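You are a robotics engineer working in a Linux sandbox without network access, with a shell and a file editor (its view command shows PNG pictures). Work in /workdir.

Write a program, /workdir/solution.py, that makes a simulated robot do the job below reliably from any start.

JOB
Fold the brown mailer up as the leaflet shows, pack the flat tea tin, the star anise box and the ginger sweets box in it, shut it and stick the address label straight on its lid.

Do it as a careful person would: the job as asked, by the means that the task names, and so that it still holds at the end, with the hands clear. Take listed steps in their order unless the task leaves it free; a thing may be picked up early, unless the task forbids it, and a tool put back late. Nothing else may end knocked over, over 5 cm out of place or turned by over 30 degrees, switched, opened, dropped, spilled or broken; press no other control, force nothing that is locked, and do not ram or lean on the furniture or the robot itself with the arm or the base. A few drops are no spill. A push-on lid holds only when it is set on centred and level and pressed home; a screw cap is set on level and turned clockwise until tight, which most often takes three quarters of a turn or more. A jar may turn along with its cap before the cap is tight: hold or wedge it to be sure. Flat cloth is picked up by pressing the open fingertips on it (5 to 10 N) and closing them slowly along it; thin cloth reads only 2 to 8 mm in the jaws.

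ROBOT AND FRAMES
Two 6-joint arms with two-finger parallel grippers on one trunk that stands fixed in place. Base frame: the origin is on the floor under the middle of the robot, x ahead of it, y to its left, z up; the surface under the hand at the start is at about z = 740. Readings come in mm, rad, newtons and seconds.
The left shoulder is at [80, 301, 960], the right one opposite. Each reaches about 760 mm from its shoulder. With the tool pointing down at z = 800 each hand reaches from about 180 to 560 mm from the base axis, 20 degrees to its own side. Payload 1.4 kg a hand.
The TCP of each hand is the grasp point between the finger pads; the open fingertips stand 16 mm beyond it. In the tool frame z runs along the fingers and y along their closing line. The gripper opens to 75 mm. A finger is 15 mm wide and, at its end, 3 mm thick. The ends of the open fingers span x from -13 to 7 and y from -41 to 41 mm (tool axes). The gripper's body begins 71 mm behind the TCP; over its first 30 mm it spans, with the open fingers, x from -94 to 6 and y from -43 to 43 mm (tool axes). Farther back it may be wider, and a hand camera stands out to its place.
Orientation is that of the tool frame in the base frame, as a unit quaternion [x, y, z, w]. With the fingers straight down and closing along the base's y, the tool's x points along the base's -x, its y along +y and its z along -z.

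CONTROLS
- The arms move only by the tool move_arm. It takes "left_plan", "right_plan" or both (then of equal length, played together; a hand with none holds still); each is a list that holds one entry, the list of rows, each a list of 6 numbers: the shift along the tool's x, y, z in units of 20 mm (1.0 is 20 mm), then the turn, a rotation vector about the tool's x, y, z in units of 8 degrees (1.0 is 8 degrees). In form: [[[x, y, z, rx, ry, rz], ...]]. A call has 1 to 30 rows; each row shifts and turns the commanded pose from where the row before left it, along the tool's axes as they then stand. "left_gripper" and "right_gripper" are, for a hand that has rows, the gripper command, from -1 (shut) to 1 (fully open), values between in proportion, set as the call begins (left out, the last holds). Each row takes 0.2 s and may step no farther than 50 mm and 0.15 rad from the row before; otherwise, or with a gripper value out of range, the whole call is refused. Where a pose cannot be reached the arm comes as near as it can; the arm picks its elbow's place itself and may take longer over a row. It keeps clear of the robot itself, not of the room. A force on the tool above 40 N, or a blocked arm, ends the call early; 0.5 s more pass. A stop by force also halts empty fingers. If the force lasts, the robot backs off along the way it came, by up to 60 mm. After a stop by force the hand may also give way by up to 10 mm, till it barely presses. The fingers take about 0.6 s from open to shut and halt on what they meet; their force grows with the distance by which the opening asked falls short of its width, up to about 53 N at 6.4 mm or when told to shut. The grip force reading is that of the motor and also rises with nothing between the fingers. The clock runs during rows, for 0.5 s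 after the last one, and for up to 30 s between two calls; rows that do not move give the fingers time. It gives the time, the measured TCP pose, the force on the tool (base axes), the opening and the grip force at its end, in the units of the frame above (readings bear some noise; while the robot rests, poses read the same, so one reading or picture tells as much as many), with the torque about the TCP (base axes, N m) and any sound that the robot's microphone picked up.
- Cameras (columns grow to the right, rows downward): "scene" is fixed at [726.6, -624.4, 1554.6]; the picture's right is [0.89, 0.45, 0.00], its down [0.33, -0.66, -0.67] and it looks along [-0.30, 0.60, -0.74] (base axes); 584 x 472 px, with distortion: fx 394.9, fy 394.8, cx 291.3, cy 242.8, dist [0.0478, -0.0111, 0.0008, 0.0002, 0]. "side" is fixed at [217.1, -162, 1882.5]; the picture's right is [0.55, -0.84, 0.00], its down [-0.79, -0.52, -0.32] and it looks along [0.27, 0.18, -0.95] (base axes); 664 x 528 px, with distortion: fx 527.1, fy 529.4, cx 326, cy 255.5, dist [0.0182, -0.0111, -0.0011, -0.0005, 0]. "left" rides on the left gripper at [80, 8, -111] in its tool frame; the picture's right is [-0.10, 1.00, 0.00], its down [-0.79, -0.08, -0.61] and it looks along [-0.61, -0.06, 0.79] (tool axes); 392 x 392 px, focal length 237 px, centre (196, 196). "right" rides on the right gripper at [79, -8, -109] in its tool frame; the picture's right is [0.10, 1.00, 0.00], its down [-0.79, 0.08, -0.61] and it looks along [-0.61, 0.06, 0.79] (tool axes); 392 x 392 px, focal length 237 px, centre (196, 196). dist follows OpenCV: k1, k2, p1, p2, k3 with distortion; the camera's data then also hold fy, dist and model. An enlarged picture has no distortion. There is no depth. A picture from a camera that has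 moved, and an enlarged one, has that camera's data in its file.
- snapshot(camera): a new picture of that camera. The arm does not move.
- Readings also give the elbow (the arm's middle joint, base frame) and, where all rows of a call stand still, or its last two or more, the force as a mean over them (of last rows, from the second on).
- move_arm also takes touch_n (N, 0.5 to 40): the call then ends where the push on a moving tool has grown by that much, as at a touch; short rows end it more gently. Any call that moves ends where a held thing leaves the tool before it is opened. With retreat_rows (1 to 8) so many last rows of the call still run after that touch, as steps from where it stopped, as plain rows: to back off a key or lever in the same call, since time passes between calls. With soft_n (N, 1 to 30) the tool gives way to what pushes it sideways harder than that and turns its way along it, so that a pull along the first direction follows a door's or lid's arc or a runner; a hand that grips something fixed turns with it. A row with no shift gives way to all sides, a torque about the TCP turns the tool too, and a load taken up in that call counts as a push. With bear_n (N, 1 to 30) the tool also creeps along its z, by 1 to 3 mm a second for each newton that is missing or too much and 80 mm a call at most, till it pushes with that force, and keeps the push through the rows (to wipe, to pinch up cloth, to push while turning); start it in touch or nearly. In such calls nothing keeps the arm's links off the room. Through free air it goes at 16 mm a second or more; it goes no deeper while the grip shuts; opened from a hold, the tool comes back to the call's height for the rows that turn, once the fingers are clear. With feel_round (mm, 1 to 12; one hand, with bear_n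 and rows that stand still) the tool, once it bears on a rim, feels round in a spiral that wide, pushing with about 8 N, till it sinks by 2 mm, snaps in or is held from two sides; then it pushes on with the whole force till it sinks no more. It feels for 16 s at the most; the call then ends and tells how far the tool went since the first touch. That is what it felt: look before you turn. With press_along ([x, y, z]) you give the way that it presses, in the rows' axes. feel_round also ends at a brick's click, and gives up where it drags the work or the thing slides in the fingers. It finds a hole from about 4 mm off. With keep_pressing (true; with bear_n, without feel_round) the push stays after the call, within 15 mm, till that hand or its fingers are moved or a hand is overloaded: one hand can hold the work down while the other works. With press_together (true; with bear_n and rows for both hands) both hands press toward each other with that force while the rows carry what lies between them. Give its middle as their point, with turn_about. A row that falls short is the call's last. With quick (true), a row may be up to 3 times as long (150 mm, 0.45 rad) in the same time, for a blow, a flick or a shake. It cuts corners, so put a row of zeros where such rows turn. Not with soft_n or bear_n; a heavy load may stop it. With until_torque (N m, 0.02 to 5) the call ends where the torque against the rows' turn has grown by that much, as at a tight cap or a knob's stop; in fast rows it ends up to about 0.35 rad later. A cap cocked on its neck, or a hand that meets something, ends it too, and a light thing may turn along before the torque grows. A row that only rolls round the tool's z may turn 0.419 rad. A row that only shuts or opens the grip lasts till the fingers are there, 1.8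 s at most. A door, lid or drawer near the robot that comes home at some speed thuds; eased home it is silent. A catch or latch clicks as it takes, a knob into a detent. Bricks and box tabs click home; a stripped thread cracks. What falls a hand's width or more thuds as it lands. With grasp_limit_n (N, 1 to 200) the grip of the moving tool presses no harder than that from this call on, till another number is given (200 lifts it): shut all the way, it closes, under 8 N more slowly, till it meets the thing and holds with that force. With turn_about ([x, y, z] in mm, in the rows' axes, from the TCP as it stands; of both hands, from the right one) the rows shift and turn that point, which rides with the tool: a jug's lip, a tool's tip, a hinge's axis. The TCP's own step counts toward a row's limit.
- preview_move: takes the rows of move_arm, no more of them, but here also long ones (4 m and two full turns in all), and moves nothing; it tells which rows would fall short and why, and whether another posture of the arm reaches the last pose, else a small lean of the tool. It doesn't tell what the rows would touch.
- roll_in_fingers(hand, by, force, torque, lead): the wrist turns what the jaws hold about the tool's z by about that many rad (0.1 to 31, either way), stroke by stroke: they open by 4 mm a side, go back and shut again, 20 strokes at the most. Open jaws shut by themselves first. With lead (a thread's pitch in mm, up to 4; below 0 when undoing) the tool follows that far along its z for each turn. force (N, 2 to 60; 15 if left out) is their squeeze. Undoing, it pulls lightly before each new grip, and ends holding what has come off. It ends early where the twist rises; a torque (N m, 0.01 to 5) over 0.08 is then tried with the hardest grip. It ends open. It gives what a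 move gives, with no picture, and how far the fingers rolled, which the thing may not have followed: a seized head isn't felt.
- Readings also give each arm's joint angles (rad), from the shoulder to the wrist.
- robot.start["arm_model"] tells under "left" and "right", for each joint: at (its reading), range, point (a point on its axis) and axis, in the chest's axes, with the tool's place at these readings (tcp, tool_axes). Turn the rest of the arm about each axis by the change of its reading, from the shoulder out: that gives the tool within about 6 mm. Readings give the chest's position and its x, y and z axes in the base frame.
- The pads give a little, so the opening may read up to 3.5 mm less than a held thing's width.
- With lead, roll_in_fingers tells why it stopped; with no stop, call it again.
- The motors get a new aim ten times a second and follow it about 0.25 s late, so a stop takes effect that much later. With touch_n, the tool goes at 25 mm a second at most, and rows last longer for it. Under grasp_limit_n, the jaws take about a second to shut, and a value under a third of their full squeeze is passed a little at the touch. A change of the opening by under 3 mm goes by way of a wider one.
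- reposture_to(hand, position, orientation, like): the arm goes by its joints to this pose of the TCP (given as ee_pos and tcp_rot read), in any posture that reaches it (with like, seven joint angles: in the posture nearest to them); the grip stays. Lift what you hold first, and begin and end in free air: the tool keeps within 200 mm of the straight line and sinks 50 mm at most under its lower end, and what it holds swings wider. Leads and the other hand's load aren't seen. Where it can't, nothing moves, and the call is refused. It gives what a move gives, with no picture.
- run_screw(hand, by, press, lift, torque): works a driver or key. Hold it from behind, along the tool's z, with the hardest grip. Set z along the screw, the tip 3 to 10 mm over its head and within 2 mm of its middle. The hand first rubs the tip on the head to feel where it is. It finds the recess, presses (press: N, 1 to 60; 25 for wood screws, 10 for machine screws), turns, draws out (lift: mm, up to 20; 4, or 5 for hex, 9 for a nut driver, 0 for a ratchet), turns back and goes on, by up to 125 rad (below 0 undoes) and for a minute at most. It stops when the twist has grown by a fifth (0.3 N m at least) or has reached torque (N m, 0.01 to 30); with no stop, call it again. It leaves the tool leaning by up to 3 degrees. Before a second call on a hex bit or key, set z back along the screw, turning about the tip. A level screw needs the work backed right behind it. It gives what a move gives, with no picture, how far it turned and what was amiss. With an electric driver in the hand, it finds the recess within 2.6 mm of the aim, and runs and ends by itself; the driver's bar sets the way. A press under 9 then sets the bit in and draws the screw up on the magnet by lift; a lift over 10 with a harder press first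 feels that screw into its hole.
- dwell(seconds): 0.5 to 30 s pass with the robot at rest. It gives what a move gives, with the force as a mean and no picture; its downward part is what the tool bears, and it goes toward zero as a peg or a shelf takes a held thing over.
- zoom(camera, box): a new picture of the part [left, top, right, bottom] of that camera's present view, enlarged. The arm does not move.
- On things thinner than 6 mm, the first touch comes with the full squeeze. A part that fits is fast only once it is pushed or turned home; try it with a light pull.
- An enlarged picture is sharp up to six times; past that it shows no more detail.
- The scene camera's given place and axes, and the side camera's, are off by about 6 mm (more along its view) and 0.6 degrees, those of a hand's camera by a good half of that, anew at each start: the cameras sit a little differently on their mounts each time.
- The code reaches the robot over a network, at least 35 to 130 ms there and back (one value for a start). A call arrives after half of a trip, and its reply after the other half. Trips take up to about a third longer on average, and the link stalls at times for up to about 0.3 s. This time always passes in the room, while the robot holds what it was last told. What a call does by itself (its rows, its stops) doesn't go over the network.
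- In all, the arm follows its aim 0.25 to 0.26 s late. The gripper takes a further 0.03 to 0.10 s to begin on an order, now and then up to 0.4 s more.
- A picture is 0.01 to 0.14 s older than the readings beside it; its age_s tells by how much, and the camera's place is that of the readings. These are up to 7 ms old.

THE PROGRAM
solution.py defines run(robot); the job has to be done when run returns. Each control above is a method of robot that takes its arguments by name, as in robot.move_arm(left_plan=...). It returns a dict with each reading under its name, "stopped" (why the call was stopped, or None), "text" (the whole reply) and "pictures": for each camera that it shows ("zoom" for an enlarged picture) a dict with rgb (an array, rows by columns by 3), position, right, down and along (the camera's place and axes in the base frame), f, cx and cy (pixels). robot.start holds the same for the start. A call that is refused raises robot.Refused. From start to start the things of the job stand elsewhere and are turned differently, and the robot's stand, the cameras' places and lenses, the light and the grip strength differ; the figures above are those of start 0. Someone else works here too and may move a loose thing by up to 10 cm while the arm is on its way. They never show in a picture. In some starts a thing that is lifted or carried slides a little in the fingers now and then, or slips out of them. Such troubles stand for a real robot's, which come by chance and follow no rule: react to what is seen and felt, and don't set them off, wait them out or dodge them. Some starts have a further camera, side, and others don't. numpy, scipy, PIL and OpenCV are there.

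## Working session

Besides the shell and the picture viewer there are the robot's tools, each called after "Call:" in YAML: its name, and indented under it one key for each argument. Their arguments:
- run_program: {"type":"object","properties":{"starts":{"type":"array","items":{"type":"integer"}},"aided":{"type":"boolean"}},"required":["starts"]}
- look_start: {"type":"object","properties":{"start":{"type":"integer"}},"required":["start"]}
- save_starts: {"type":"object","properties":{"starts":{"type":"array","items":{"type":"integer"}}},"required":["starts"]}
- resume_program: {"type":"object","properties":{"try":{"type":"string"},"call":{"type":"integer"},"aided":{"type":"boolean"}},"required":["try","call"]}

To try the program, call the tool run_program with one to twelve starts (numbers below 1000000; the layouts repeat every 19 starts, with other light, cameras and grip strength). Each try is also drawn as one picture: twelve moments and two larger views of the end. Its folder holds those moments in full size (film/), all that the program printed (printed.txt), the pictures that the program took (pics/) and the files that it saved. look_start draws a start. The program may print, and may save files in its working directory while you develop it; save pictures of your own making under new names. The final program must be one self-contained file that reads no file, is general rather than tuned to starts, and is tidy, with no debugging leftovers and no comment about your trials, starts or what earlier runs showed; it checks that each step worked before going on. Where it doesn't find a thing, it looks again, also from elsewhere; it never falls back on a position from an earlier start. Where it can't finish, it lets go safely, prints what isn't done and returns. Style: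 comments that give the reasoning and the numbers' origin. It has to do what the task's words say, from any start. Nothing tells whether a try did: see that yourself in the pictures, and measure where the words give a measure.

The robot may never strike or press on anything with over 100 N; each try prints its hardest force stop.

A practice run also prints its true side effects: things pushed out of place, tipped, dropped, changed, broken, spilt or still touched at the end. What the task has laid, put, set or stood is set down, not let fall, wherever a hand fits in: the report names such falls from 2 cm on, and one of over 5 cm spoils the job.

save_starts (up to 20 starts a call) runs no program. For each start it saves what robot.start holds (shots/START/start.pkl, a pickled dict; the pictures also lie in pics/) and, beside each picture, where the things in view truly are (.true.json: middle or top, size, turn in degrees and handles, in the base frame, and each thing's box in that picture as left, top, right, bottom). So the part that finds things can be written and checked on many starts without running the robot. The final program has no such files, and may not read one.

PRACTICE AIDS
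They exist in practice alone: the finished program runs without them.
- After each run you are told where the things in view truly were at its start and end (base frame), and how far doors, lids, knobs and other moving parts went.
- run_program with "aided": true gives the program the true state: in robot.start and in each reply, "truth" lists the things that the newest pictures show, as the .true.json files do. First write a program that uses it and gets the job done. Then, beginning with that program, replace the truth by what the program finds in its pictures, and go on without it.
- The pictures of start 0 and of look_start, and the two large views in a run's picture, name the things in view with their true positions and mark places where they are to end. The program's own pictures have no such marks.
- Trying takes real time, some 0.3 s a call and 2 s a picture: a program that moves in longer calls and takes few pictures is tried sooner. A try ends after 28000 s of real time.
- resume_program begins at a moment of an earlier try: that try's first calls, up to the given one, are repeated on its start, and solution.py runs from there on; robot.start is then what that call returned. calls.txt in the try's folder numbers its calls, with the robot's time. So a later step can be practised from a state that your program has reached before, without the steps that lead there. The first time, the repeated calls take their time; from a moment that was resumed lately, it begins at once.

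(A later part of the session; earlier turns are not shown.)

```bash
cd /workdir && cat src/50_rig.py && cat exp/dev.py exp/a.py
```

```text
# ---------------------------------------------------------------- moving

class Trouble(Exception):
    """A step did not come off."""


SIDES = ("left", "right")
OTHER = {"left": "right", "right": "left"}
SIGN = {"left": -1, "right": 1}


def hand(tip, pointing, edge, opening=0.0, finger=0):
    """The tool pose with the fingertips (or finger +1 or -1 alone) at tip, and the fingers' straight edge toward edge."""
    z = unit(pointing)
    x = unit(edge - z * np.dot(edge, z))
    axes = np.c_[x, np.cross(z, x), z]
    return pose(np.asarray(tip, float) - axes @ (TIP + finger * opening / 2 * Y), axes)


class Rig:
    """Both arms, moved in true poses."""

    def __init__(self, robot):
        self.robot = robot
        self.arms = {side: Arm(side, robot.start) for side in SIDES}
        self.random = np.random.default_rng(0)
        self.heard = ""
        # For each hand that holds the mailer, how to let go; for each crease, how far it has been bent; the angles
        # that the tabs have fixed; the hand that carries a good.
        self.holding, self.farthest, self.locked, self.carrying = {}, {}, {}, None
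        # What is known of the room: the mailer's place and crease angles, and the poses of the other things.
        self.place, self.angles, self.things, self.label_waits = None, {}, {}, True

    def loose_things(self):
        found = {name: obstacle(name, T) for name, T in self.things.items()}
        if "feeder" in found and self.label_waits:
            found["label"] = obstacle("label", self.things["feeder"])
        return found

    def obstacles(self, side, place=None, angles=None, alone=False):
        """All that one arm has to keep clear of, with the mailer as it is or in another state."""
        found, other = {**FURNITURE, **self.loose_things()}, self.arms[OTHER[side]]
        if not alone:
            found["arm"] = Balls(*arm_balls(other.side, other.pose, other.opening))
        if self.place is not None:
            found.update(panel_prisms(self.place if place is None else place, angles or self.angles))
        return found

    def call(self, control, **arguments):
        reply = getattr(self.robot, control)(**arguments)
        for arm in self.arms.values():
            arm.take(reply)
        self.heard += reply["text"]
        return reply

    def move(self, paths, step=20.0, swing=7.0, openings=None, **options):
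        """Take each hand in paths through its true poses, all in step. Tells whether they ran to the end."""
        paths = {side: [self.arms[side].goal] + list(path) for side, path in paths.items()}
        aims = {side: [] for side in paths}
        for k in range(1, max(map(len, paths.values()))):
            legs = {side: (path[min(k, len(path)) - 1], path[min(k, len(path) - 1)]) for side, path in paths.items()}
            n = int(np.ceil(max(max(np.divide(gap(*leg), (step, swing))) for leg in legs.values()) + 1e-6))
            for side, leg in legs.items():
                aims[side] += [self.arms[side].read_of(blend(*leg, (i + 1) / n)) for i in range(n)]
        # A call takes 30 rows, in units of 20 mm and 8 degrees.
        for first in range(0, len(aims[side]), 30):
            arguments = dict(options)
            for side in paths:
                poses = [self.arms[side].aim] + aims[side][first:first + 30]
                steps = [inverse(A) @ B for A, B in zip(poses, poses[1:])]
                arguments[side + "_plan"] = [[np.r_[D[:3, 3] / 20, np.degrees(rotvec(D)) / 8].tolist() for D in steps]]
                if side in (openings or {}):
                    arguments[side + "_gripper"] = float(np.clip(openings[side] / 37.5 - 1, -1, 1))
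            reply = self.call("move_arm", **arguments)
            cut_short = bool(reply["stopped"]) or "out of reach" in reply["text"]
            for side in paths:
                self.arms[side].aim = self.arms[side].read if cut_short else aims[side][first:first + 30][-1]
                self.arms[side].astray |= "out of reach" in reply["text"]
            if reply["stopped"] and len(paths) == 1:
                # A stop also makes the other hand's measured pose its commanded one, so its hold has to be renewed.
                other = self.arms[OTHER[side]]
                goal, other.aim = other.goal, other.read
                if other.side in self.holding and f"({other.side} hand)" not in reply["text"]:
                    self.go(other.side, goal)
            if cut_short:
                return False
        return True

    def go(self, side, *poses, opening=None, **options):
        return self.move({side: poses}, openings=None if opening is None else {side: opening}, **options)

    def set_opening(self, side, opening, **options):
        self.go(side, self.arms[side].goal, opening=opening, **options)

    def route(self, side, start, end, opening, margin=12.0, avoid={}):
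        """Tool poses that lead from start to end clear of all obstacles; None if none is found.

        It tries the straight way in joint angles, then grows a tree from either end (RRT-connect).
        """
        arm, obstacles = self.arms[side], {**self.obstacles(side), **avoid}
        base = arm.base(arm.terms)

        def tool(q):
            return base @ linkage(side, q)[0]

        ends = [joints_for(side, inverse(base) @ T)[0] for T in (start, end)]
        low = np.minimum.reduce([JOINT_LOW + 0.07 + [0, 0, 0.45, 0, 0, 0], *ends])
        high = np.maximum.reduce([JOINT_HIGH - 0.07, *ends])
        # About how far the hand goes for one rad of each joint.
        lever = np.array([400, 400, 350, 230, 170, 90])
        # An end may lie nearer to things than the margin; the way has to draw clear from there.
        at_ends = np.minimum(clearance(arm, tool(np.array(ends)), opening, obstacles), margin) - 0.5

        def free(a, b):
            q = np.linspace(a, b, int(np.linalg.norm((b - a) * lever) / 8) + 2)
            needed = (at_ends + 0.12 * np.linalg.norm((q[:, None] - ends) * lever, axis=2)).min(1)
            return (clearance(arm, tool(q), opening, obstacles) >= np.minimum(needed, margin)).all()

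        way = ends if free(*ends) else None
        trees = [([q], [None]) for q in ends]
        for k in range(2500):
            if way:
                break
            middle = ends[0] + self.random.uniform() * (ends[1] - ends[0])
            sample = np.clip(middle + self.random.normal(0, [.25, .3, .35, .45, .45, .5]) - [0, .2, 0, 0, 0, 0], low, high)
            nodes, parents = trees[k % 2]
            near = int(np.argmin(np.linalg.norm((np.array(nodes) - sample) * lever, axis=1)))
            stride = self.random.uniform(20, 140) / np.linalg.norm((sample - nodes[near]) * lever)
            q = nodes[near] + (sample - nodes[near]) * min(1.0, stride)
            if not free(nodes[near], q):
                continue
            nodes.append(q)
            parents.append(near)
            far = int(np.argmin(np.linalg.norm((np.array(trees[1 - k % 2][0]) - q) * lever, axis=1)))
            if free(q, trees[1 - k % 2][0][far]):
                halves = []
                for (nodes, parents), i in zip(trees, (far, -1) if k % 2 else (-1, far)):
                    halves.append([])
                    while i is not None:
                        halves[-1].append(nodes[i])
                        i = parents[i]
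                way = halves[0][::-1] + halves[1]
        if not way:
            return None

        def spaced(way):
            return [way[0]] + [q for a, b in zip(way, way[1:])
                               for q in np.linspace(a, b, int(np.linalg.norm((b - a) * lever) / 32) + 2)[1:]]

        for _ in range(2 * (len(way) > 2)):
            dense, way = spaced(way)[::-1], [way[-1]]
            while len(dense) > 1:
                reach = next((i for i in range(len(dense) - 1, 1, -1) if free(dense[0], dense[i])), 1)
                way.append(dense[reach])
                dense = dense[reach:]
        return [tool(q) for q in spaced(way)[1:]]

    def travel(self, side, end, opening=None, margin=12.0, avoid={}):
        """Go through free air to a pose."""
        arm = self.arms[side]
        if arm.joints(end)[1] < 0:
            raise Trouble(f"the {side} hand can't reach {end[:3, 3].round()}")
        for _ in range(3):
            way = self.route(side, arm.goal, end, max(arm.opening, opening or 0), margin, avoid)
            if way is None:
                margin /= 2
            elif self.go(side, *way, opening=opening, step=42.0, swing=8.2):
                break
        else:
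            raise Trouble(f"the {side} hand found no way to {end[:3, 3].round()}")
        # This control takes an absolute pose, so after it the commanded pose is known again.
        if arm.astray or gap(arm.read, arm.aim)[0] > 6:
            note("resync", side)
            self.call("reposture_to", hand=side, position=arm.aim[:3, 3].tolist(),
                      orientation=Rotation.from_matrix(arm.aim[:3, :3]).as_quat().tolist())
            arm.astray = False

    def let_go(self, side):
        """Undo a hold, which is noted as the opening that frees it and the shifts that lead away from it."""
        if side in self.holding:
            T, (opening, shifts) = self.arms[side].pose, self.holding.pop(side)
            if opening:
                self.go(side, T, opening=opening, grasp_limit_n=200)
            if not self.go(side, *pose(shifts) @ T, step=14):
                # The other arm may be in the way. The fingers must get clear all the same, or they would shut on the card.
                self.go(side, drawn_back(self.arms[side].pose, 50), step=14)

    def bent(self, **angles):
        """A state of the mailer: its place and its crease angles."""
        return self.place, {**self.angles, **angles}

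    def checked(self, side, costs, what):
        """Refuse a plan that would clash with something, rather than only graze it."""
        note("plan", side, what, np.round(costs, 1))
        if max(costs) > 30:
            raise Trouble(f"the {side} hand has no room to {what}")

    def best(self, side, ways, opening, what, touching=(), extra=0.0, states=None):
        """Of several ways (runs of poses, one for each state), the one with the most room."""
        ways = np.array(ways)
        states, openings = states or ways.shape[1] * [self.bent()], np.broadcast_to(opening, ways.shape[1])
        costs = np.array([strain(self.arms[side], ways[:, k], openings[k], self.obstacles(side, *state), touching)
                          for k, state in enumerate(states)])
        best = np.argmin(costs.max(0) + costs.mean(0) + extra)
        note("path", ways[best], side, states, costs[:, best], openings[np.argmax(costs[:, best])])
        self.checked(side, costs[:, best], what)
        return list(ways[best])

# ======== development harness
import sys,traceback,pickle,time,os,glob,io,itertools
np.set_printoptions(suppress=True,precision=1,linewidth=200)
NAMES={'front wall':'front','back wall':'back','lid':'lid','tuck flap':'flap'}
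for s_ in('left','right'): NAMES.update({s_+' outer wall':s_+' wall',s_+' wall top':s_+' rim',s_+' inner wall':s_+' liner',s_+' lid wing':s_+' wing',s_+' front ear':s_+' front ear',s_+' back ear':s_+' back ear'})
DRY=False; VARIANT=0; RIG=None; QUIET={'scan'}; PEEK=set(); ANG={}
class Spy:
    """logs calls; keeps the last truth"""
    def __init__(s,robot): s._r=robot; s.start=robot.start; s.Refused=robot.Refused; s.last=robot.start; s.n=0; s.t=robot.start.get('time',0); s.hook=None; s.seen=[]; s.fresh={}; s.things={t['name']:t for t in robot.start.get('truth',[])}
    def __getattr__(s,name):
        def f(**kw):
            if s.hook: s.hook()
            r=getattr(s._r,name)(**kw); s.n+=1
            s.seen=r.get('truth',[]); s.fresh.update({t['name']:t for t in s.seen if name in('snapshot','zoom')}); s.things.update({t['name']:t for t in s.seen})
            if 'left_ee_pos' in r and name not in('snapshot','zoom'):
                s.last=r; s.t=r['time']; ANG.update(truth(RIG)[1])
                ex=[l for l in r['text'].split('\n') if l and not l.startswith(('left_','right_','chest','time','stops so far')) and 'joints allow' not in l]
                if ex: print(f'  #{s.n}',' | '.join(ex).replace(' (the readings are from after the stop); the commanded pose is now the measured one','')[:200])
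            return r
        return f
def truth(rig):
    ang={};B=None
    for t in rig.robot.last.get('truth',[]):
        if t['name']=='brown mailer': B=t
        elif t['name'][13:] in NAMES: ang[NAMES[t['name'][13:]]]=t['now']
    return B,ang
def thing(rig,name): return next((t for t in rig.robot.last.get('truth',[]) if name in t['name']),None)
def true_place(rig):
    t,ang=truth(rig); F=folded(ang)
    if t is None: return inverse(rig.offset)@rig.place
    P=[(np.zeros(2),t['centre'][:2])]
    for u in rig.robot.last['truth']:
        n=NAMES.get(u['name'][13:])
        if n:
            p=PANELS[n][0]; ok=True
            while p!='floor': ok&=p in ang; p=PANELS[p][0]
            if ok: P.append((apply(F[n],(*PANELS[n][1],1.4))[:2]+(apply(F[n],[0,{'ear':94.3*(-1 if 'front' in n else 1),'ing':184.3}.get(n[-3:],0),0])-apply(F[n],[0,0,0]))[:2],u['pivot'][:2]))
    a=np.array([p[0] for p in P]);b=np.array([p[1] for p in P])
    r=least_squares(lambda x:np.r_[(apply(level_pose(x[0],x[1],0,x[2]),np.c_[a,0*a[:,0]])[:,:2]-b).ravel(),wrap(x[2]-t['yaw'])],[*t['centre'][:2],t['yaw']])
    return level_pose(r.x[0],r.x[1],740,r.x[2])
def short(n): return ''.join(w[0].upper() for w in n.split()[:-1])+n.split()[-1]
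def fmt(v): return ','.join('%.0f'%x for x in v)
TOLD={}
def tell(rig,label='',side=None,full=False):
    if DRY or rig.place is None: return
    t,ang=truth(rig); s=f'#{rig.robot.n} {label}:'
    if t:
        b=f" box {fmt(t['centre'])} y{t['yaw']:.0f}"+(f" tilt{t['tilt']}" if t['tilt'] else '')
        if full or b.replace('742','741')!=TOLD.get('box'): s+=b
        TOLD['box']=b.replace('742','741')
    for n,a in sorted(ANG.items()):
        if abs(a-(0 if full else TOLD.get(n,0)))>=1: s+=f' {short(n)}={a:.0f}'; TOLD[n]=a
    for h in ([side] if isinstance(side,str) else side or []):
        a=rig.arms[h]; B=inverse(rig.place)
        s+=f' |{h[0]} tip {fmt(apply(B@a.pose,TIP))} err {fmt(apply(B@a.pose,TIP)-apply(B@a.goal,TIP))} F {fmt(B[:3,:3]@a.force)}'+(f' op {a.opening}' if a.opening else '')
    print(s)
def stance(T):
    z=T[:3,2]; hd=heading(z); dip=np.degrees(np.arcsin(-z[2])); A=aimed((0,0,0),hd,dip)
    return '%.0f/%.0f/%.0f'%(hd,dip,np.degrees(np.arctan2(T[:3,0]@A[:3,1],T[:3,0]@A[:3,0])))
def note(label,*a):
    if label in PEEK and not DRY: peek(RIG)
    if label in QUIET: return
    if label=='path': print('   ',' '.join(k for k,_ in itertools.groupby(map(stance,a[0]))),*([] if max(a[3])<3 else ['WHY',why(a[1],a[0][np.argmax(a[3])],RIG.obstacles(a[1],*a[2][np.argmax(a[3])]),*a[4:])]))
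    elif label=='tracked': tracked(RIG,*a)
    elif label=='views': dump(RIG,a[0],a[1])
    elif label=='learn': RIG.__dict__.setdefault('learnt',[]).append('%s%.0f/%.1f'%(a[0][0],*a[1]))
    elif label=='found':
        t=RIG.robot.things.get({'feeder':'address label','leaflet':'mailer leaflet'}.get(a[0],a[0])); T=inverse(RIG.offset)@a[1]; e=np.r_[(T@(LEAFLET_SHEET if a[0]=='leaflet' else np.eye(4)))[:2,3],heading(T[:3,0])]
        if t: e-=[*t['centre'][:2],t['yaw']]; e[2]=wrap(e[2],LOOKS[a[0]].period)
        print('    found',a[0][:6],'err' if t else 'at',fmt(e),'sh',fmt(a[2]*100))
    elif label=='plan':
        if max(a[2])>1.5: print('   ',a[0][0],a[1],'cost max %.1f at %d, mean %.1f'%(max(a[2]),np.argmax(a[2]),np.mean(a[2])))
    elif len(a)==1 and isinstance(a[0],(str,tuple)) and (a[0] in SIDES or a[0]==SIDES): tell(RIG,label,a[0])
    else: print('   ',label,*a)
def zoom_at(rig,name,P,rad):
    v=rig.fixed[name]; u=v.project(P); w=v.K[0,0]*rad/np.linalg.norm(P-v.camera[:3,3]); W,H=v.size
    return rig.robot.zoom(camera=name,box=[float(np.clip(x,0,m)) for x,m in zip([u[0]-w*1.24,u[1]-w,u[0]+w*1.24,u[1]+w],[W,H,W,H])])
def peek(rig,p=(0,20,70),rad=200,cams=('scene',)):
    for c in cams: zoom_at(rig,c,apply(rig.place,p),rad)
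def key(r): return '%.1f_%s_%s'%(r['time'],'_'.join('%.0f'%x for x in r['left_ee_pos']),'_'.join('%.0f'%x for x in r['right_ee_pos']))
def freeze(o):
    if isinstance(o,dict): return {k:freeze(v) for k,v in o.items()}
    if isinstance(o,(list,tuple)): return type(o)(map(freeze,o))
    if type(o).__name__ in('Arm','View','Prism'): return {'__c':type(o).__name__,**freeze({k:v for k,v in o.__dict__.items() if k not in('rgb','tones')})}
    return o
def thaw(o):
    if isinstance(o,dict):
        d={k:thaw(v) for k,v in o.items()}
        if '__c' not in d: return d
        c=globals()[d.pop('__c')]; x=c.__new__(c); x.__dict__.update(d); return x
    if isinstance(o,(list,tuple)): return type(o)(map(thaw,o))
    return o
def begin(robot,cls):
    global RIG
    spy=Spy(robot); RIG=rig=cls(spy); rig.resumed=False; rig.tag=time.strftime('%d%H%M')+'-%04d'%(abs(int(np.sum(robot.start['pictures']['scene']['position'])*10))%10000 if 'scene' in robot.start.get('pictures',{}) else 0)
    if robot.start.get('time',1)>0:
        r=robot.start; want=np.r_[r['time']*3,r['left_ee_pos'],r['right_ee_pos']]
        fs=glob.glob('/workdir/state/%d.*.pkl'%(r['time']-.45))+glob.glob('/workdir/state/%d.*.pkl'%(r['time']+.45))
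        fs=sorted(fs or glob.glob('/workdir/state/*.pkl'),key=os.path.getmtime)[::-1]
        d=[np.abs(np.array([float(x) for x in os.path.basename(f)[:-4].split('_')])*[3,1,1,1,1,1,1]-want).max() for f in fs]
        n,st=pickle.load(open(fs[int(np.argmin(d))],'rb')); spy.n=n
        if min(d)>1: print('resumed at call',n,'time',r['time'],'mismatch %.1f'%min(d))
        st=thaw(st); ANG.update(st.pop('ANG')); TOLD.update(ANG); st.pop('last_reply'); rig.__dict__.update(st); rig.resumed=True
    done=set()
    def hook(force=False):
        k=key(spy.last)
        if DRY or spy.last is robot.start or (k in done and not force): return
        done.add(k)
        st=freeze({k:v for k,v in rig.__dict__.items() if k not in('robot','heard')})
        st['last_reply']={k:v for k,v in spy.last.items() if k!='text'}; st['ANG']=ANG; pickle.dump((spy.n,st),open(f'/workdir/state/{k}.pkl','wb'))
    spy.hook=hook
    return rig
def mark(rig,label='mark'):
    rig.call('dwell',seconds=0.5); rig.robot.hook(); tell(rig,'== '+label+' t=%.0f'%rig.robot.t,full=label=='end')
def aimed(tip,hd,dip,roll=0): return hand(tip,toward(hd,-dip),toward(hd,90-dip))@turn(Z,roll,TIP)
LOOKN=[0]
def dump(rig,kind,views,**more):
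    if DRY: return
    os.makedirs('/workdir/looks',exist_ok=True)
    vs=[{'K':v.K,'camera':v.camera,'given':v.given,'png':cv2.imencode('.png',np.clip(v.rgb*.8,0,255).astype(np.uint8))[1],'mask':np.packbits(np.isnan(v.tones[...,0]))} for v in views]
    pickle.dump({'views':vs,'table':rig.table_seen,'things':rig.things,**more},open(f'/workdir/looks/{rig.tag}_{rig.robot.n:04d}_{kind}.pkl','wb'))
def undump(f):
    d=pickle.load(open(f,'rb')); V=[]
    for s in d['views']:
        v=View.__new__(View); v.K,v.camera,v.given=s['K'],s['camera'],s['given']; v.rgb=cv2.imdecode(s['png'],1).astype(np.float32)/.8
        v.size=np.array(v.rgb.shape[1::-1]); v.tones=tones(cv2.GaussianBlur(v.rgb,(0,0),.7)); v.tones[np.unpackbits(s['mask'])[:v.rgb.size//3].reshape(v.rgb.shape[:2])>0]=np.nan; V.append(v)
    d['views']=V; return d
class Aided:
    offset=np.eye(4)
    def find_blank(self):
        super().find_blank()
        if 'brown mailer' not in self.robot.things: return
        self.robot.last['truth']=list(self.robot.things.values())
        self.offset=self.place@inverse(true_place(self)); print('offset',fmt((self.place-true_place(self))[:2,3]),'%.1f'%heading(self.offset[:3,0]))
    def centre_frame(self):
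        P=self.place; super().centre_frame(); self.offset=self.place@inverse(P)@self.offset; print('centred',fmt((self.place-P)[:2,3]),'offset',fmt((self.place-inverse(self.offset)@self.place)[:2,3]))
    def pinch(self,side): return super().pinch(side) or DRY
    def look(self,expected={},lying='floor',busy=None):
        if DRY:
            flat=self.place@folded(self.angles)[lying]; self.angles={**self.angles,**expected}; self.place=laid(spot_of(flat),self.angles,lying)
            return self.park(*[h for h in SIDES if h not in (*self.holding,busy)])
        self.robot.fresh={}; self.who=sys._getframe(1).f_code.co_name
        super().look(expected,lying,busy)
def tracked(rig,views,spot,angles,share,lying,expected,guess):
    s=f'#{rig.robot.n} look {rig.who[:6]}: {fmt(spot)} sh {share*100:.0f}'; r=rig.robot; ang={}; P=None
    if 'brown mailer' in r.fresh:
        r.last['truth']=list({**{t['name']:t for t in r.last['truth']},**r.fresh}.values()); t,ang=truth(rig); ANG.update(ang); TOLD.update(ang); P=rig.offset@true_place(rig)
        e=spot_of(inverse(P)@laid(spot,{},'floor'))
        if abs(e).max()>1.5 and lying=='floor': s+=' ERR '+fmt(e)
        if t['tilt']: s+=f" tilt{t['tilt']}"
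    for n,a in angles.items():
        off=n in ang and abs(ang[n]-a)>4
        if n in expected or abs(a-rig.angles[n])>4 or (off and abs(ang[n]-a)>7): s+=f' {short(n)}={a:.0f}'+(f'/{ang[n]:.0f}' if off else '')
    print(s); dump(rig,'look',views,prior=(laid(guess,{},'floor'),{**rig.angles,**expected}),expected=expected,place=laid(spot,{},'floor') if P is None else P,angles={**angles,**ang},fresh=list(ang),tilt=0,holding=[],who=rig.who,lying=lying)
def why(side,T,obstacles,opening=0):
    m,r=arm_balls(side,T,opening); s=f'{stance(T)} room {RIG.arms[side].joints(T)[1]:.0f} q {fmt(np.degrees(RIG.arms[side].joints(T)[0]))} own {own_clearance(side,RIG.arms[side].joints(T)[0]):.0f}'
    for n,o in obstacles.items():
        c=o.distance(m)-r; i=np.argmin(np.where(c<0,c,c/ELBOW_ROOM))
        if c[i]<0.5*ELBOW_ROOM[i]: s+=f' | {n} {c[i]:.0f}@'+(fmt(HAND_BALLS[i,[0,2]]) if i<len(HAND_BALLS) else f'arm{i-len(HAND_BALLS)}')
    return s
class J(Aided,Job): pass
STEPS='get_bearings lay_out raise_walls turn_ears_in fold_left fold_right pack_goods shut stick_label'.split()
TAIL=4
def run(robot):
    if DRY: return go(robot)
    out=sys.stdout; sys.stdout=open('log.txt','w',buffering=1); t0=time.time()
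    try: go(robot)
    except Exception: print(traceback.format_exc()[-900:])
    sys.stdout=out; L=open('log.txt').read().split('\n'); print('\n'.join(L[:1]+L[1:][-TAIL:]),'real %.0f cpu %.0f'%(time.time()-t0,time.process_time()))
def go(robot,first=None,last='stick_label'):
    rig=begin(robot,J); QUIET.update(['under','path','lag','pry','push','up','set','lid','drawn','fixed'])
    print('tag',rig.tag)
    for s in STEPS[STEPS.index(first or getattr(rig,'next',STEPS[0])):STEPS.index(last)+1]:
        try: getattr(rig,s)()
        except Trouble as e: print('TROUBLE',s,e,[f.name for f in traceback.extract_tb(e.__traceback__)][2:]); break
        rig.next=(STEPS+[None])[STEPS.index(s)+1]; mark(rig,s)
    mark(rig,'end')
```

View /workdir/runs/067_start151/film.png

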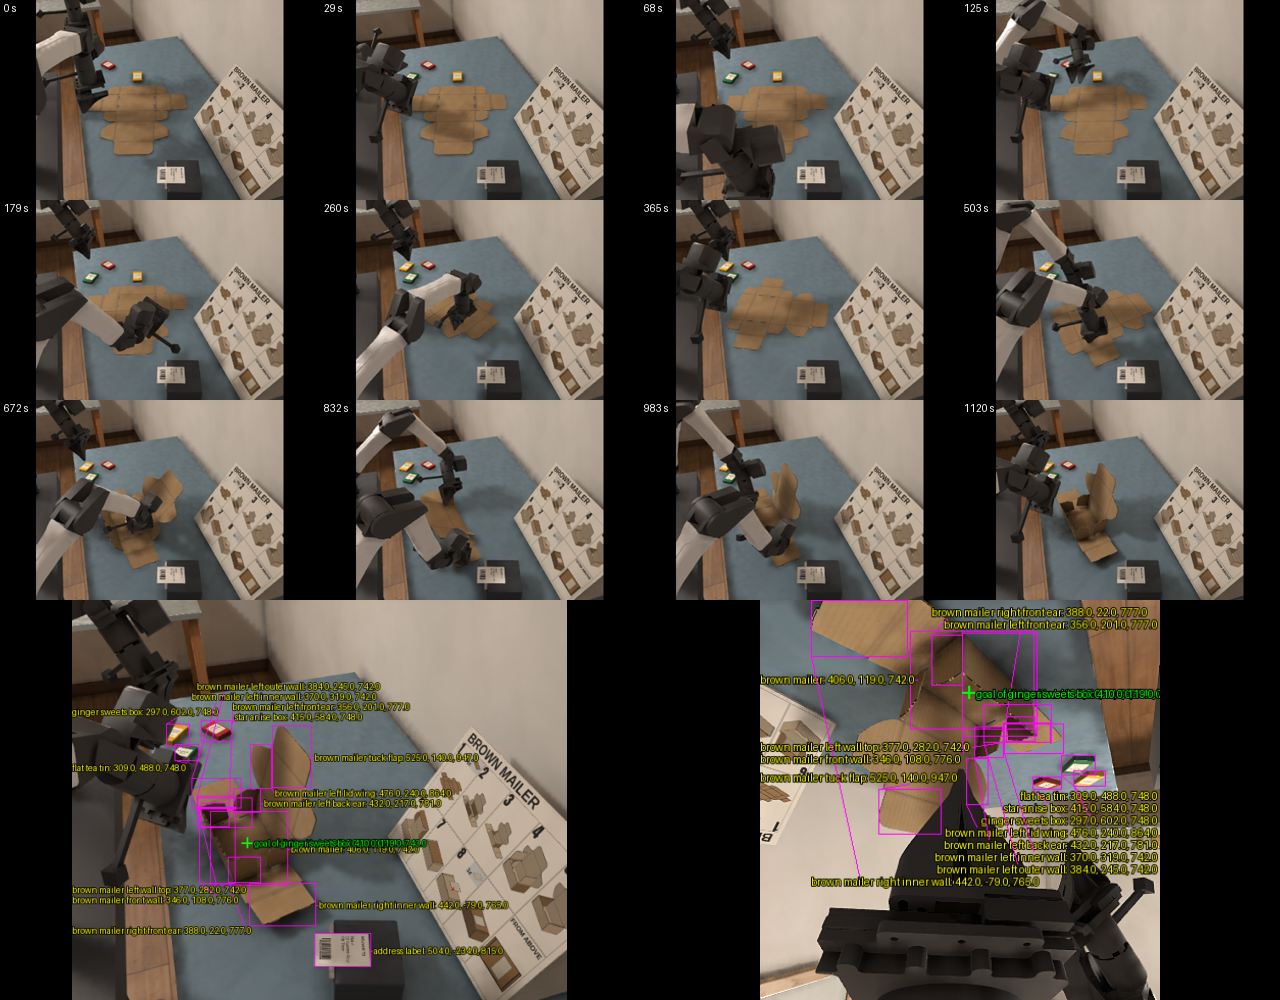

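```bash
cd /workdir && ./mk.sh exp/a.py && sed -n 1,105p src/55_sight.py && sed -n 1,160p src/65_goods.py
```

```text
# ---------------------------------------------------------------- looking round

# Where the mailer is folded, its front toward the robot: both wrists have the most room there.
WORK_PLACE = level_pose(412, 105, TABLE_Z, -81)
# Where it is packed and shut: turned a little farther, so that the left hand reaches over the open lid.
PACK_PLACE = level_pose(399, 105, TABLE_Z, -73)
# Where a free hand keeps its camera: near the body and high up, out of the other hand's way.
PERCH = {"left": np.array([215.0, 370.0, 1040.0]), "right": np.array([215.0, -170.0, 1040.0])}
# The part of the table that is searched for each thing, and the turns that it may have.
HAUNTS = {"blank": ((260, -300), (640, 420)), "feeder": ((220, -560), (680, -80), (-180, 0)),
          "leaflet": ((500, -620), (860, -60), (-135, -45)), **{name: ((200, -60), (870, 700)) for name in GOODS}}
TABLE_GRID = np.array([(x, y, TABLE_Z) for x in range(150, 1100, 10) for y in range(-800, 1000, 10)])
CARD_RGB = np.array([160.0, 128.0, 90.0])


class Scout(Rig):
    """Finds the things and follows the mailer."""

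    def __init__(self, robot):
        super().__init__(robot)
        # For each fixed camera a first view, whose pose is put right later; for each camera the gains that undo its cast.
        self.fixed = {name: View(picture)
                      for name, picture in robot.start.get("pictures", {}).items() if name in ("scene", "side")}
        self.gains = {}
        self.table_seen = np.zeros((0, 3))

    def masked(self, view):
        """The view with both arms blotted out."""
        for side, arm in self.arms.items():
            view.hide(*arm_balls(side, arm.pose, arm.opening))
        return view

    def hand_view(self, side):
        view = View(self.robot.snapshot(camera=side)["pictures"][side], self.gains.get(side, 1.0))
        view.camera = self.arms[side].camera()
        return self.masked(view)

    def fixed_view(self, name, middle=None, radius=300.0):
        """A fixed camera's whole picture, or the part round a point enlarged."""
        first = self.fixed[name]
        half = size = first.size
        if middle is not None:
            half = first.K[0, 0] * radius / np.linalg.norm(middle - first.camera[:3, 3]) * size / size[0]
        if half[0] > 0.45 * size[0]:
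            picture = self.robot.snapshot(camera=name)["pictures"][name]
        else:
            at = np.clip(first.project(middle), half + 1, size - half - 1)
            picture = self.robot.zoom(camera=name, box=np.r_[at - half, at + half].tolist())["pictures"]["zoom"]
        view = View(picture, self.gains.get(name, 1.0))
        view.camera = first.camera @ inverse(first.given) @ view.given
        return self.masked(view)

    def aim_camera(self, side, target, spot=None):
        """Bring a hand's camera to about this spot, with the target just clear of the shut fingers in its picture."""
        arm, spot = self.arms[side], PERCH[side] if spot is None else spot
        shifts = np.array([(x, y, z) for x in (-40, 0, 40, 80) for y in (-90, -45, 0, 45, 90) for z in (-50, 0, 50)])
        poses = []
        for camera in spot + shifts:
            ahead = unit(target - camera)
            T = hand((0, 0, 0), ahead, -toward(heading(ahead))) @ turn(Y, 19)
            poses.append([pose(camera - (T @ arm.mount)[:3, 3]) @ T])
        T, = self.best(side, poses, 0, "look", extra=np.sum((shifts / 130) ** 2, 1))
        if not within(T, arm.goal, 15, 4) or arm.opening > 3:
            self.travel(side, T, opening=0)

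    def watch(self, side, target, spot=None):
        self.aim_camera(side, target, spot)
        return self.hand_view(side)

    def park(self, *sides):
        """Let go, and watch the mailer from the perch."""
        for side in sides:
            self.let_go(side)
            self.aim_camera(side, apply(WORK_PLACE if self.place is None else self.place, (0, 35, 45)))

    def look(self, expected={}, lying="floor", busy=None):
        """Bring the mailer's place and angles up to date. The last step should have left the expected angles."""
        guess = spot_of(self.place @ folded(self.angles)[lying])
        self.angles = {**self.angles, **expected}
        self.place = laid(guess, self.angles, lying)
        free = [side for side in SIDES if side not in (*self.holding, busy)]
        self.park(*free)
        views = [self.hand_view(side) for side in free]
        views += [self.fixed_view(name, apply(self.place, (0, 50, 60)), 290) for name in self.fixed if name in self.gains]
        for attempt in range(4):
            if attempt > 1:
                views += [self.watch(side, self.place[:3, 3], PERCH[side] + (0, 300 * attempt - 750, 60)) for side in free]
            spot, angles, share = track(views, guess, self.angles, lying, expected, attempt > 0)
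            note("tracked", views, spot, angles, share, lying, expected, guess)
            # Edges against the pale wall or in shadow don't show, so a right fit finds 50 to 80 % of the outline.
            if share > 0.42:
                self.place, self.angles = laid(spot, angles, lying), {**angles, **self.locked}
                return
        raise Trouble("the mailer is lost from sight")

    def stayed(self, mm, degrees, busy=None):
        """Look at the mailer, and tell whether it is still about where it was."""
        before = self.place
        self.look(busy=busy)
        return within(before, self.place, mm, degrees)

    def balance(self, name, view):
        """Set a camera's gains such that the flat blank has the same colour in all pictures."""


# ---------------------------------------------------------------- the goods

# The fingers' taper keeps them from the side walls, so two goods lie side by side and the third goes on top of them.
PACKED = {"flat tea tin": (29, 0, CARD), "star anise box": (-32, 0, CARD), "ginger sweets box": (-3, 0, CARD + 17)}


def good_grasp(tilt, cant):
    """Across the width, leaning by tilt toward the camera's side, the lowest fingertip corner 2.5 mm over the base."""
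    height = 2.5 + 5 * abs(np.sin(np.radians(tilt))) + 33 * abs(np.sin(np.radians(cant)))
    return pose(height * Z) @ turn(Y, cant) @ hand((0, 0, 0), toward(90, tilt - 90), -Y)


GRASPS, GRASP_COSTS = map(np.array, zip(*[(turn(Z, end) @ good_grasp(tilt, cant), abs(cant) / 3)
                                          for tilt in (-30, -15, 0, 15, 27, 33, 45)
                                          for cant in (0, -5, 5) for end in (0, 180)]))


def lengthwise(spot):
    """A good's pose at this spot with its length toward the left arm, which is the easiest to grasp."""
    return level_pose(*spot, heading(spot - ARM_BASE["left"]) + 90)


class Packer(Hands):
    """The goods lie on the left, so the left hand deals with them."""

    def grasp_costs(self, name, T, slack):
        """The cost of each grasp of a good at T, the jaws wider than it by slack."""
        obstacles = self.obstacles("left")
        obstacles.pop(name, None)
        arm = self.arms["left"]
        # A closer look may show the good to lie a little farther out.
        farther = pose(18 * toward(heading(T[:3, 3] - ARM_BASE["left"]))) @ T
        stretched = arm.joints(farther @ GRASPS)[0][:, 2] < ELBOW_CRANK + 0.2
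        out_of_reach = stretched | (arm.joints(pose(50 * Z) @ T @ GRASPS)[1] < 2)
        return strain(arm, T @ GRASPS, GOODS[name][0] + slack, obstacles, ["table", "floor"]) + 99 * out_of_reach

    def spot_good(self, name, near, reach):
        """Look for a good with the left hand's camera from where that is. Tells whether it is there."""
        view = self.hand_view("left")
        for wall in ("front", "left wall", "right wall", "back") if self.locked else ():
            frame = self.place @ folded(self.angles)[wall]
            # A wall that shows its outer face hides part of the box, and its rim would pass for the good's edge.
            if apply(inverse(frame), view.camera[:3, 3])[2] < 0 and self.in_box(near):
                view.hide_behind(apply(frame, [(*corner, CARD) for corner in PANELS[wall][3]]))
        T, shares = LOOKS[name].seek([view], near[:2, 3] - reach, near[:2, 3] + reach, z=near[2, 3])
        note("found", name, T, shares)
        found = shares[0] > (0.2 if self.in_box(T) else 0.35)
        if found:
            self.things[name] = T @ turn(Z, 180 * (gap(T, near)[1] > 90))
        return found

    def draw_near(self, name):
        """Slide a good within reach under the fingertips. Pressed at its near end, it trails lengthwise."""
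        side, T, base = "left", self.things[name], ARM_BASE["left"] + TABLE_Z * Z
        obstacles = [o for other, o in self.obstacles(side).items() if other not in (name, "table")]
        shifts = np.array([d * toward(a) for d in range(40, 241, 40) for a in range(0, 360, 12)])
        track = T[:3, 3] + np.linspace(0.2, 1, 9)[:, None, None] * shifts
        crowded = np.maximum(58 - np.min([o.distance(track) for o in obstacles], 0), 0)
        costs = ((np.linalg.norm(track[-1] - base, axis=1) - 450) / 60) ** 2 + np.linalg.norm(shifts, axis=1) / 200
        costs += np.mean(crowded ** 2, 0) / 20 + 9 * ~self.on_table(track[-1])
        shift = shifts[min(np.argsort(costs)[:25],
                           key=lambda i: costs[i] + self.grasp_costs(name, lengthwise(track[-1, i]), 18).min())]
        inset = GOODS[name] / 2 - 9
        tip = apply(T, (*np.clip(T[:3, :3].T @ shift, -inset, inset)[:2], GOODS[name][2]))
        # Only the pads' ends grip well enough, and they touch only where the fingers dip by over 45 degrees.
        steep = STANCES[STANCES[:, 2, 2] < -0.75]
        steep = np.r_[steep, [hand(tip, toward(a, -49), edge)[:3, :3] for a in range(-40, 41, 10) for edge in (Y, -Y, Z)]]
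        ways = np.stack([pose(tip + v - steep @ TIP, steep) for v in (25 * Z, 0 * Z, shift, shift + 25 * Z)], 1)
        way = self.best(side, ways, 0, "reach the " + name, [name, "table"], 2 * steep[:, 2] @ unit((0.36, 0, 1)))
        self.travel(side, way[0], opening=0)
        self.go(side, way[1], pressing(side, way[1], -9 * Z), step=6)
        self.go(side, *(pressing(side, T, 5 * unit(shift) - 10 * Z) for T in way[1:3]), way[2], way[3], step=10, swing=3)
        self.things[name] = pose(shift) @ T
        self.find_again(name, pose(shift / 2) @ T)

    def take(self, name, goals):
        """Grasp a good such that it can be set down at one of these poses. Returns that pose and the grasp."""
        side, width = "left", GOODS[name][0]
        goals = np.array([goal @ turn(Z, end) for goal in goals for end in (0, 180)])
        at_goals = np.array([self.grasp_costs(name, goal, 6) for goal in goals]) + GRASP_COSTS
        self.checked(side, [at_goals.min()], f"set the {name} down")
        for _ in range(7):
            T = self.things[name]
            costs = at_goals + self.grasp_costs(name, T, 18)
            if costs.min() > at_goals.min() + 5 and not self.in_box(T):
                self.draw_near(name)
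                continue
            i, j = np.unravel_index(costs.argmin(), costs.shape)
            self.travel(side, pose(50 * Z) @ T @ GRASPS[j], opening=75)
            if not self.spot_good(name, T, 110) or not within(T, self.things[name], 30, 30):
                self.find_again(name, T)
            elif within(T, self.things[name], 8, 8):
                grasp = self.things[name] @ GRASPS[j]
                self.go(side, pose(25 * Z) @ grasp, grasp, opening=width + 18, step=10)
                self.set_opening(side, 0, grasp_limit_n=30)
                self.go(side, pose(25 * Z) @ grasp, step=10)
                note("gripped", side)
                if self.holds(name):
                    return goals[i], GRASPS[j]
                self.go(side, pose(50 * Z) @ grasp, opening=75, grasp_limit_n=200)
        raise Trouble(f"the {name} could not be picked up")

    def holds(self, name):
        """The pads give, so the opening reads up to 3.5 mm less than the good's width."""
        return -5 < self.arms["left"].opening - GOODS[name][0] < 3

    def in_box(self, T):
        return bool(self.locked) and all(abs(spot_of(inverse(self.place) @ T)[:2]) < (80, 50))

    def transfer(self, name, goals, rise):
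        """Take a good to whichever of these poses suits the arm best, coming down on it from rise mm above."""
        side = "left"
        for _ in range(6):
            goal, grasp = self.take(name, goals)
            del self.things[name]
            self.carrying = side
            self.go(side, pose(20 * Z) @ self.arms[side].goal)
            while self.holds(name):
                self.travel(side, pose(rise * Z) @ goal @ grasp, margin=30)
                before = self.place
                if self.in_box(goal):
                    self.look(busy=side)
                goal, *goals = self.place @ inverse(before) @ np.array([goal, *goals])
                if within(before, self.place, 6, 3):
                    break
            if self.holds(name):
                self.go(side, *(pose(z * Z) @ goal @ grasp for z in (rise, 10, 4, -1)), step=14)
                self.set_opening(side, GOODS[name][0] + 7, grasp_limit_n=200)
                note("set", side)
                self.go(side, pose(rise * Z) @ goal @ grasp)
            self.carrying = None
            if not self.spot_good(name, goal, 54):
                self.find_again(name, goal)
            T = self.things[name]
            # A good that lies askew in the box is left there if the fingers have no room round it.
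            if within(T, goal, 11, 14) or self.in_box(T) and self.grasp_costs(name, T, 18).min() > 5:
                return
        raise Trouble(f"the {name} did not get to its place")

    def find_again(self, name, near):
        """Look for a good from high above where it should be, and then all over the table."""
        if self.in_box(near):
            self.aim_camera("left", self.place[:3, 3], apply(self.place, (-30, -80, 290)))
            found = any(self.spot_good(name, self.place @ pose(z * Z), 70) for z in (CARD + 17, CARD))
        else:
            for _ in range(3):
                target = near[:3, 3]
                self.aim_camera("left", target, target + 280 * Z + 0.4 * (ARM_BASE["left"] - target) * (1, 1, 0))
                found = self.spot_good(name, near, 160)
                # What is found at the edge of the search may be only a part of it.
                if not found or gap(near, self.things[name])[0] < 110:
                    break
                near = self.things[name]
        if not found:
            self.survey("left", [name])

    def crowding(self, points):
        """By how many mm the feeder and the leaflet come too near to these points."""
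```

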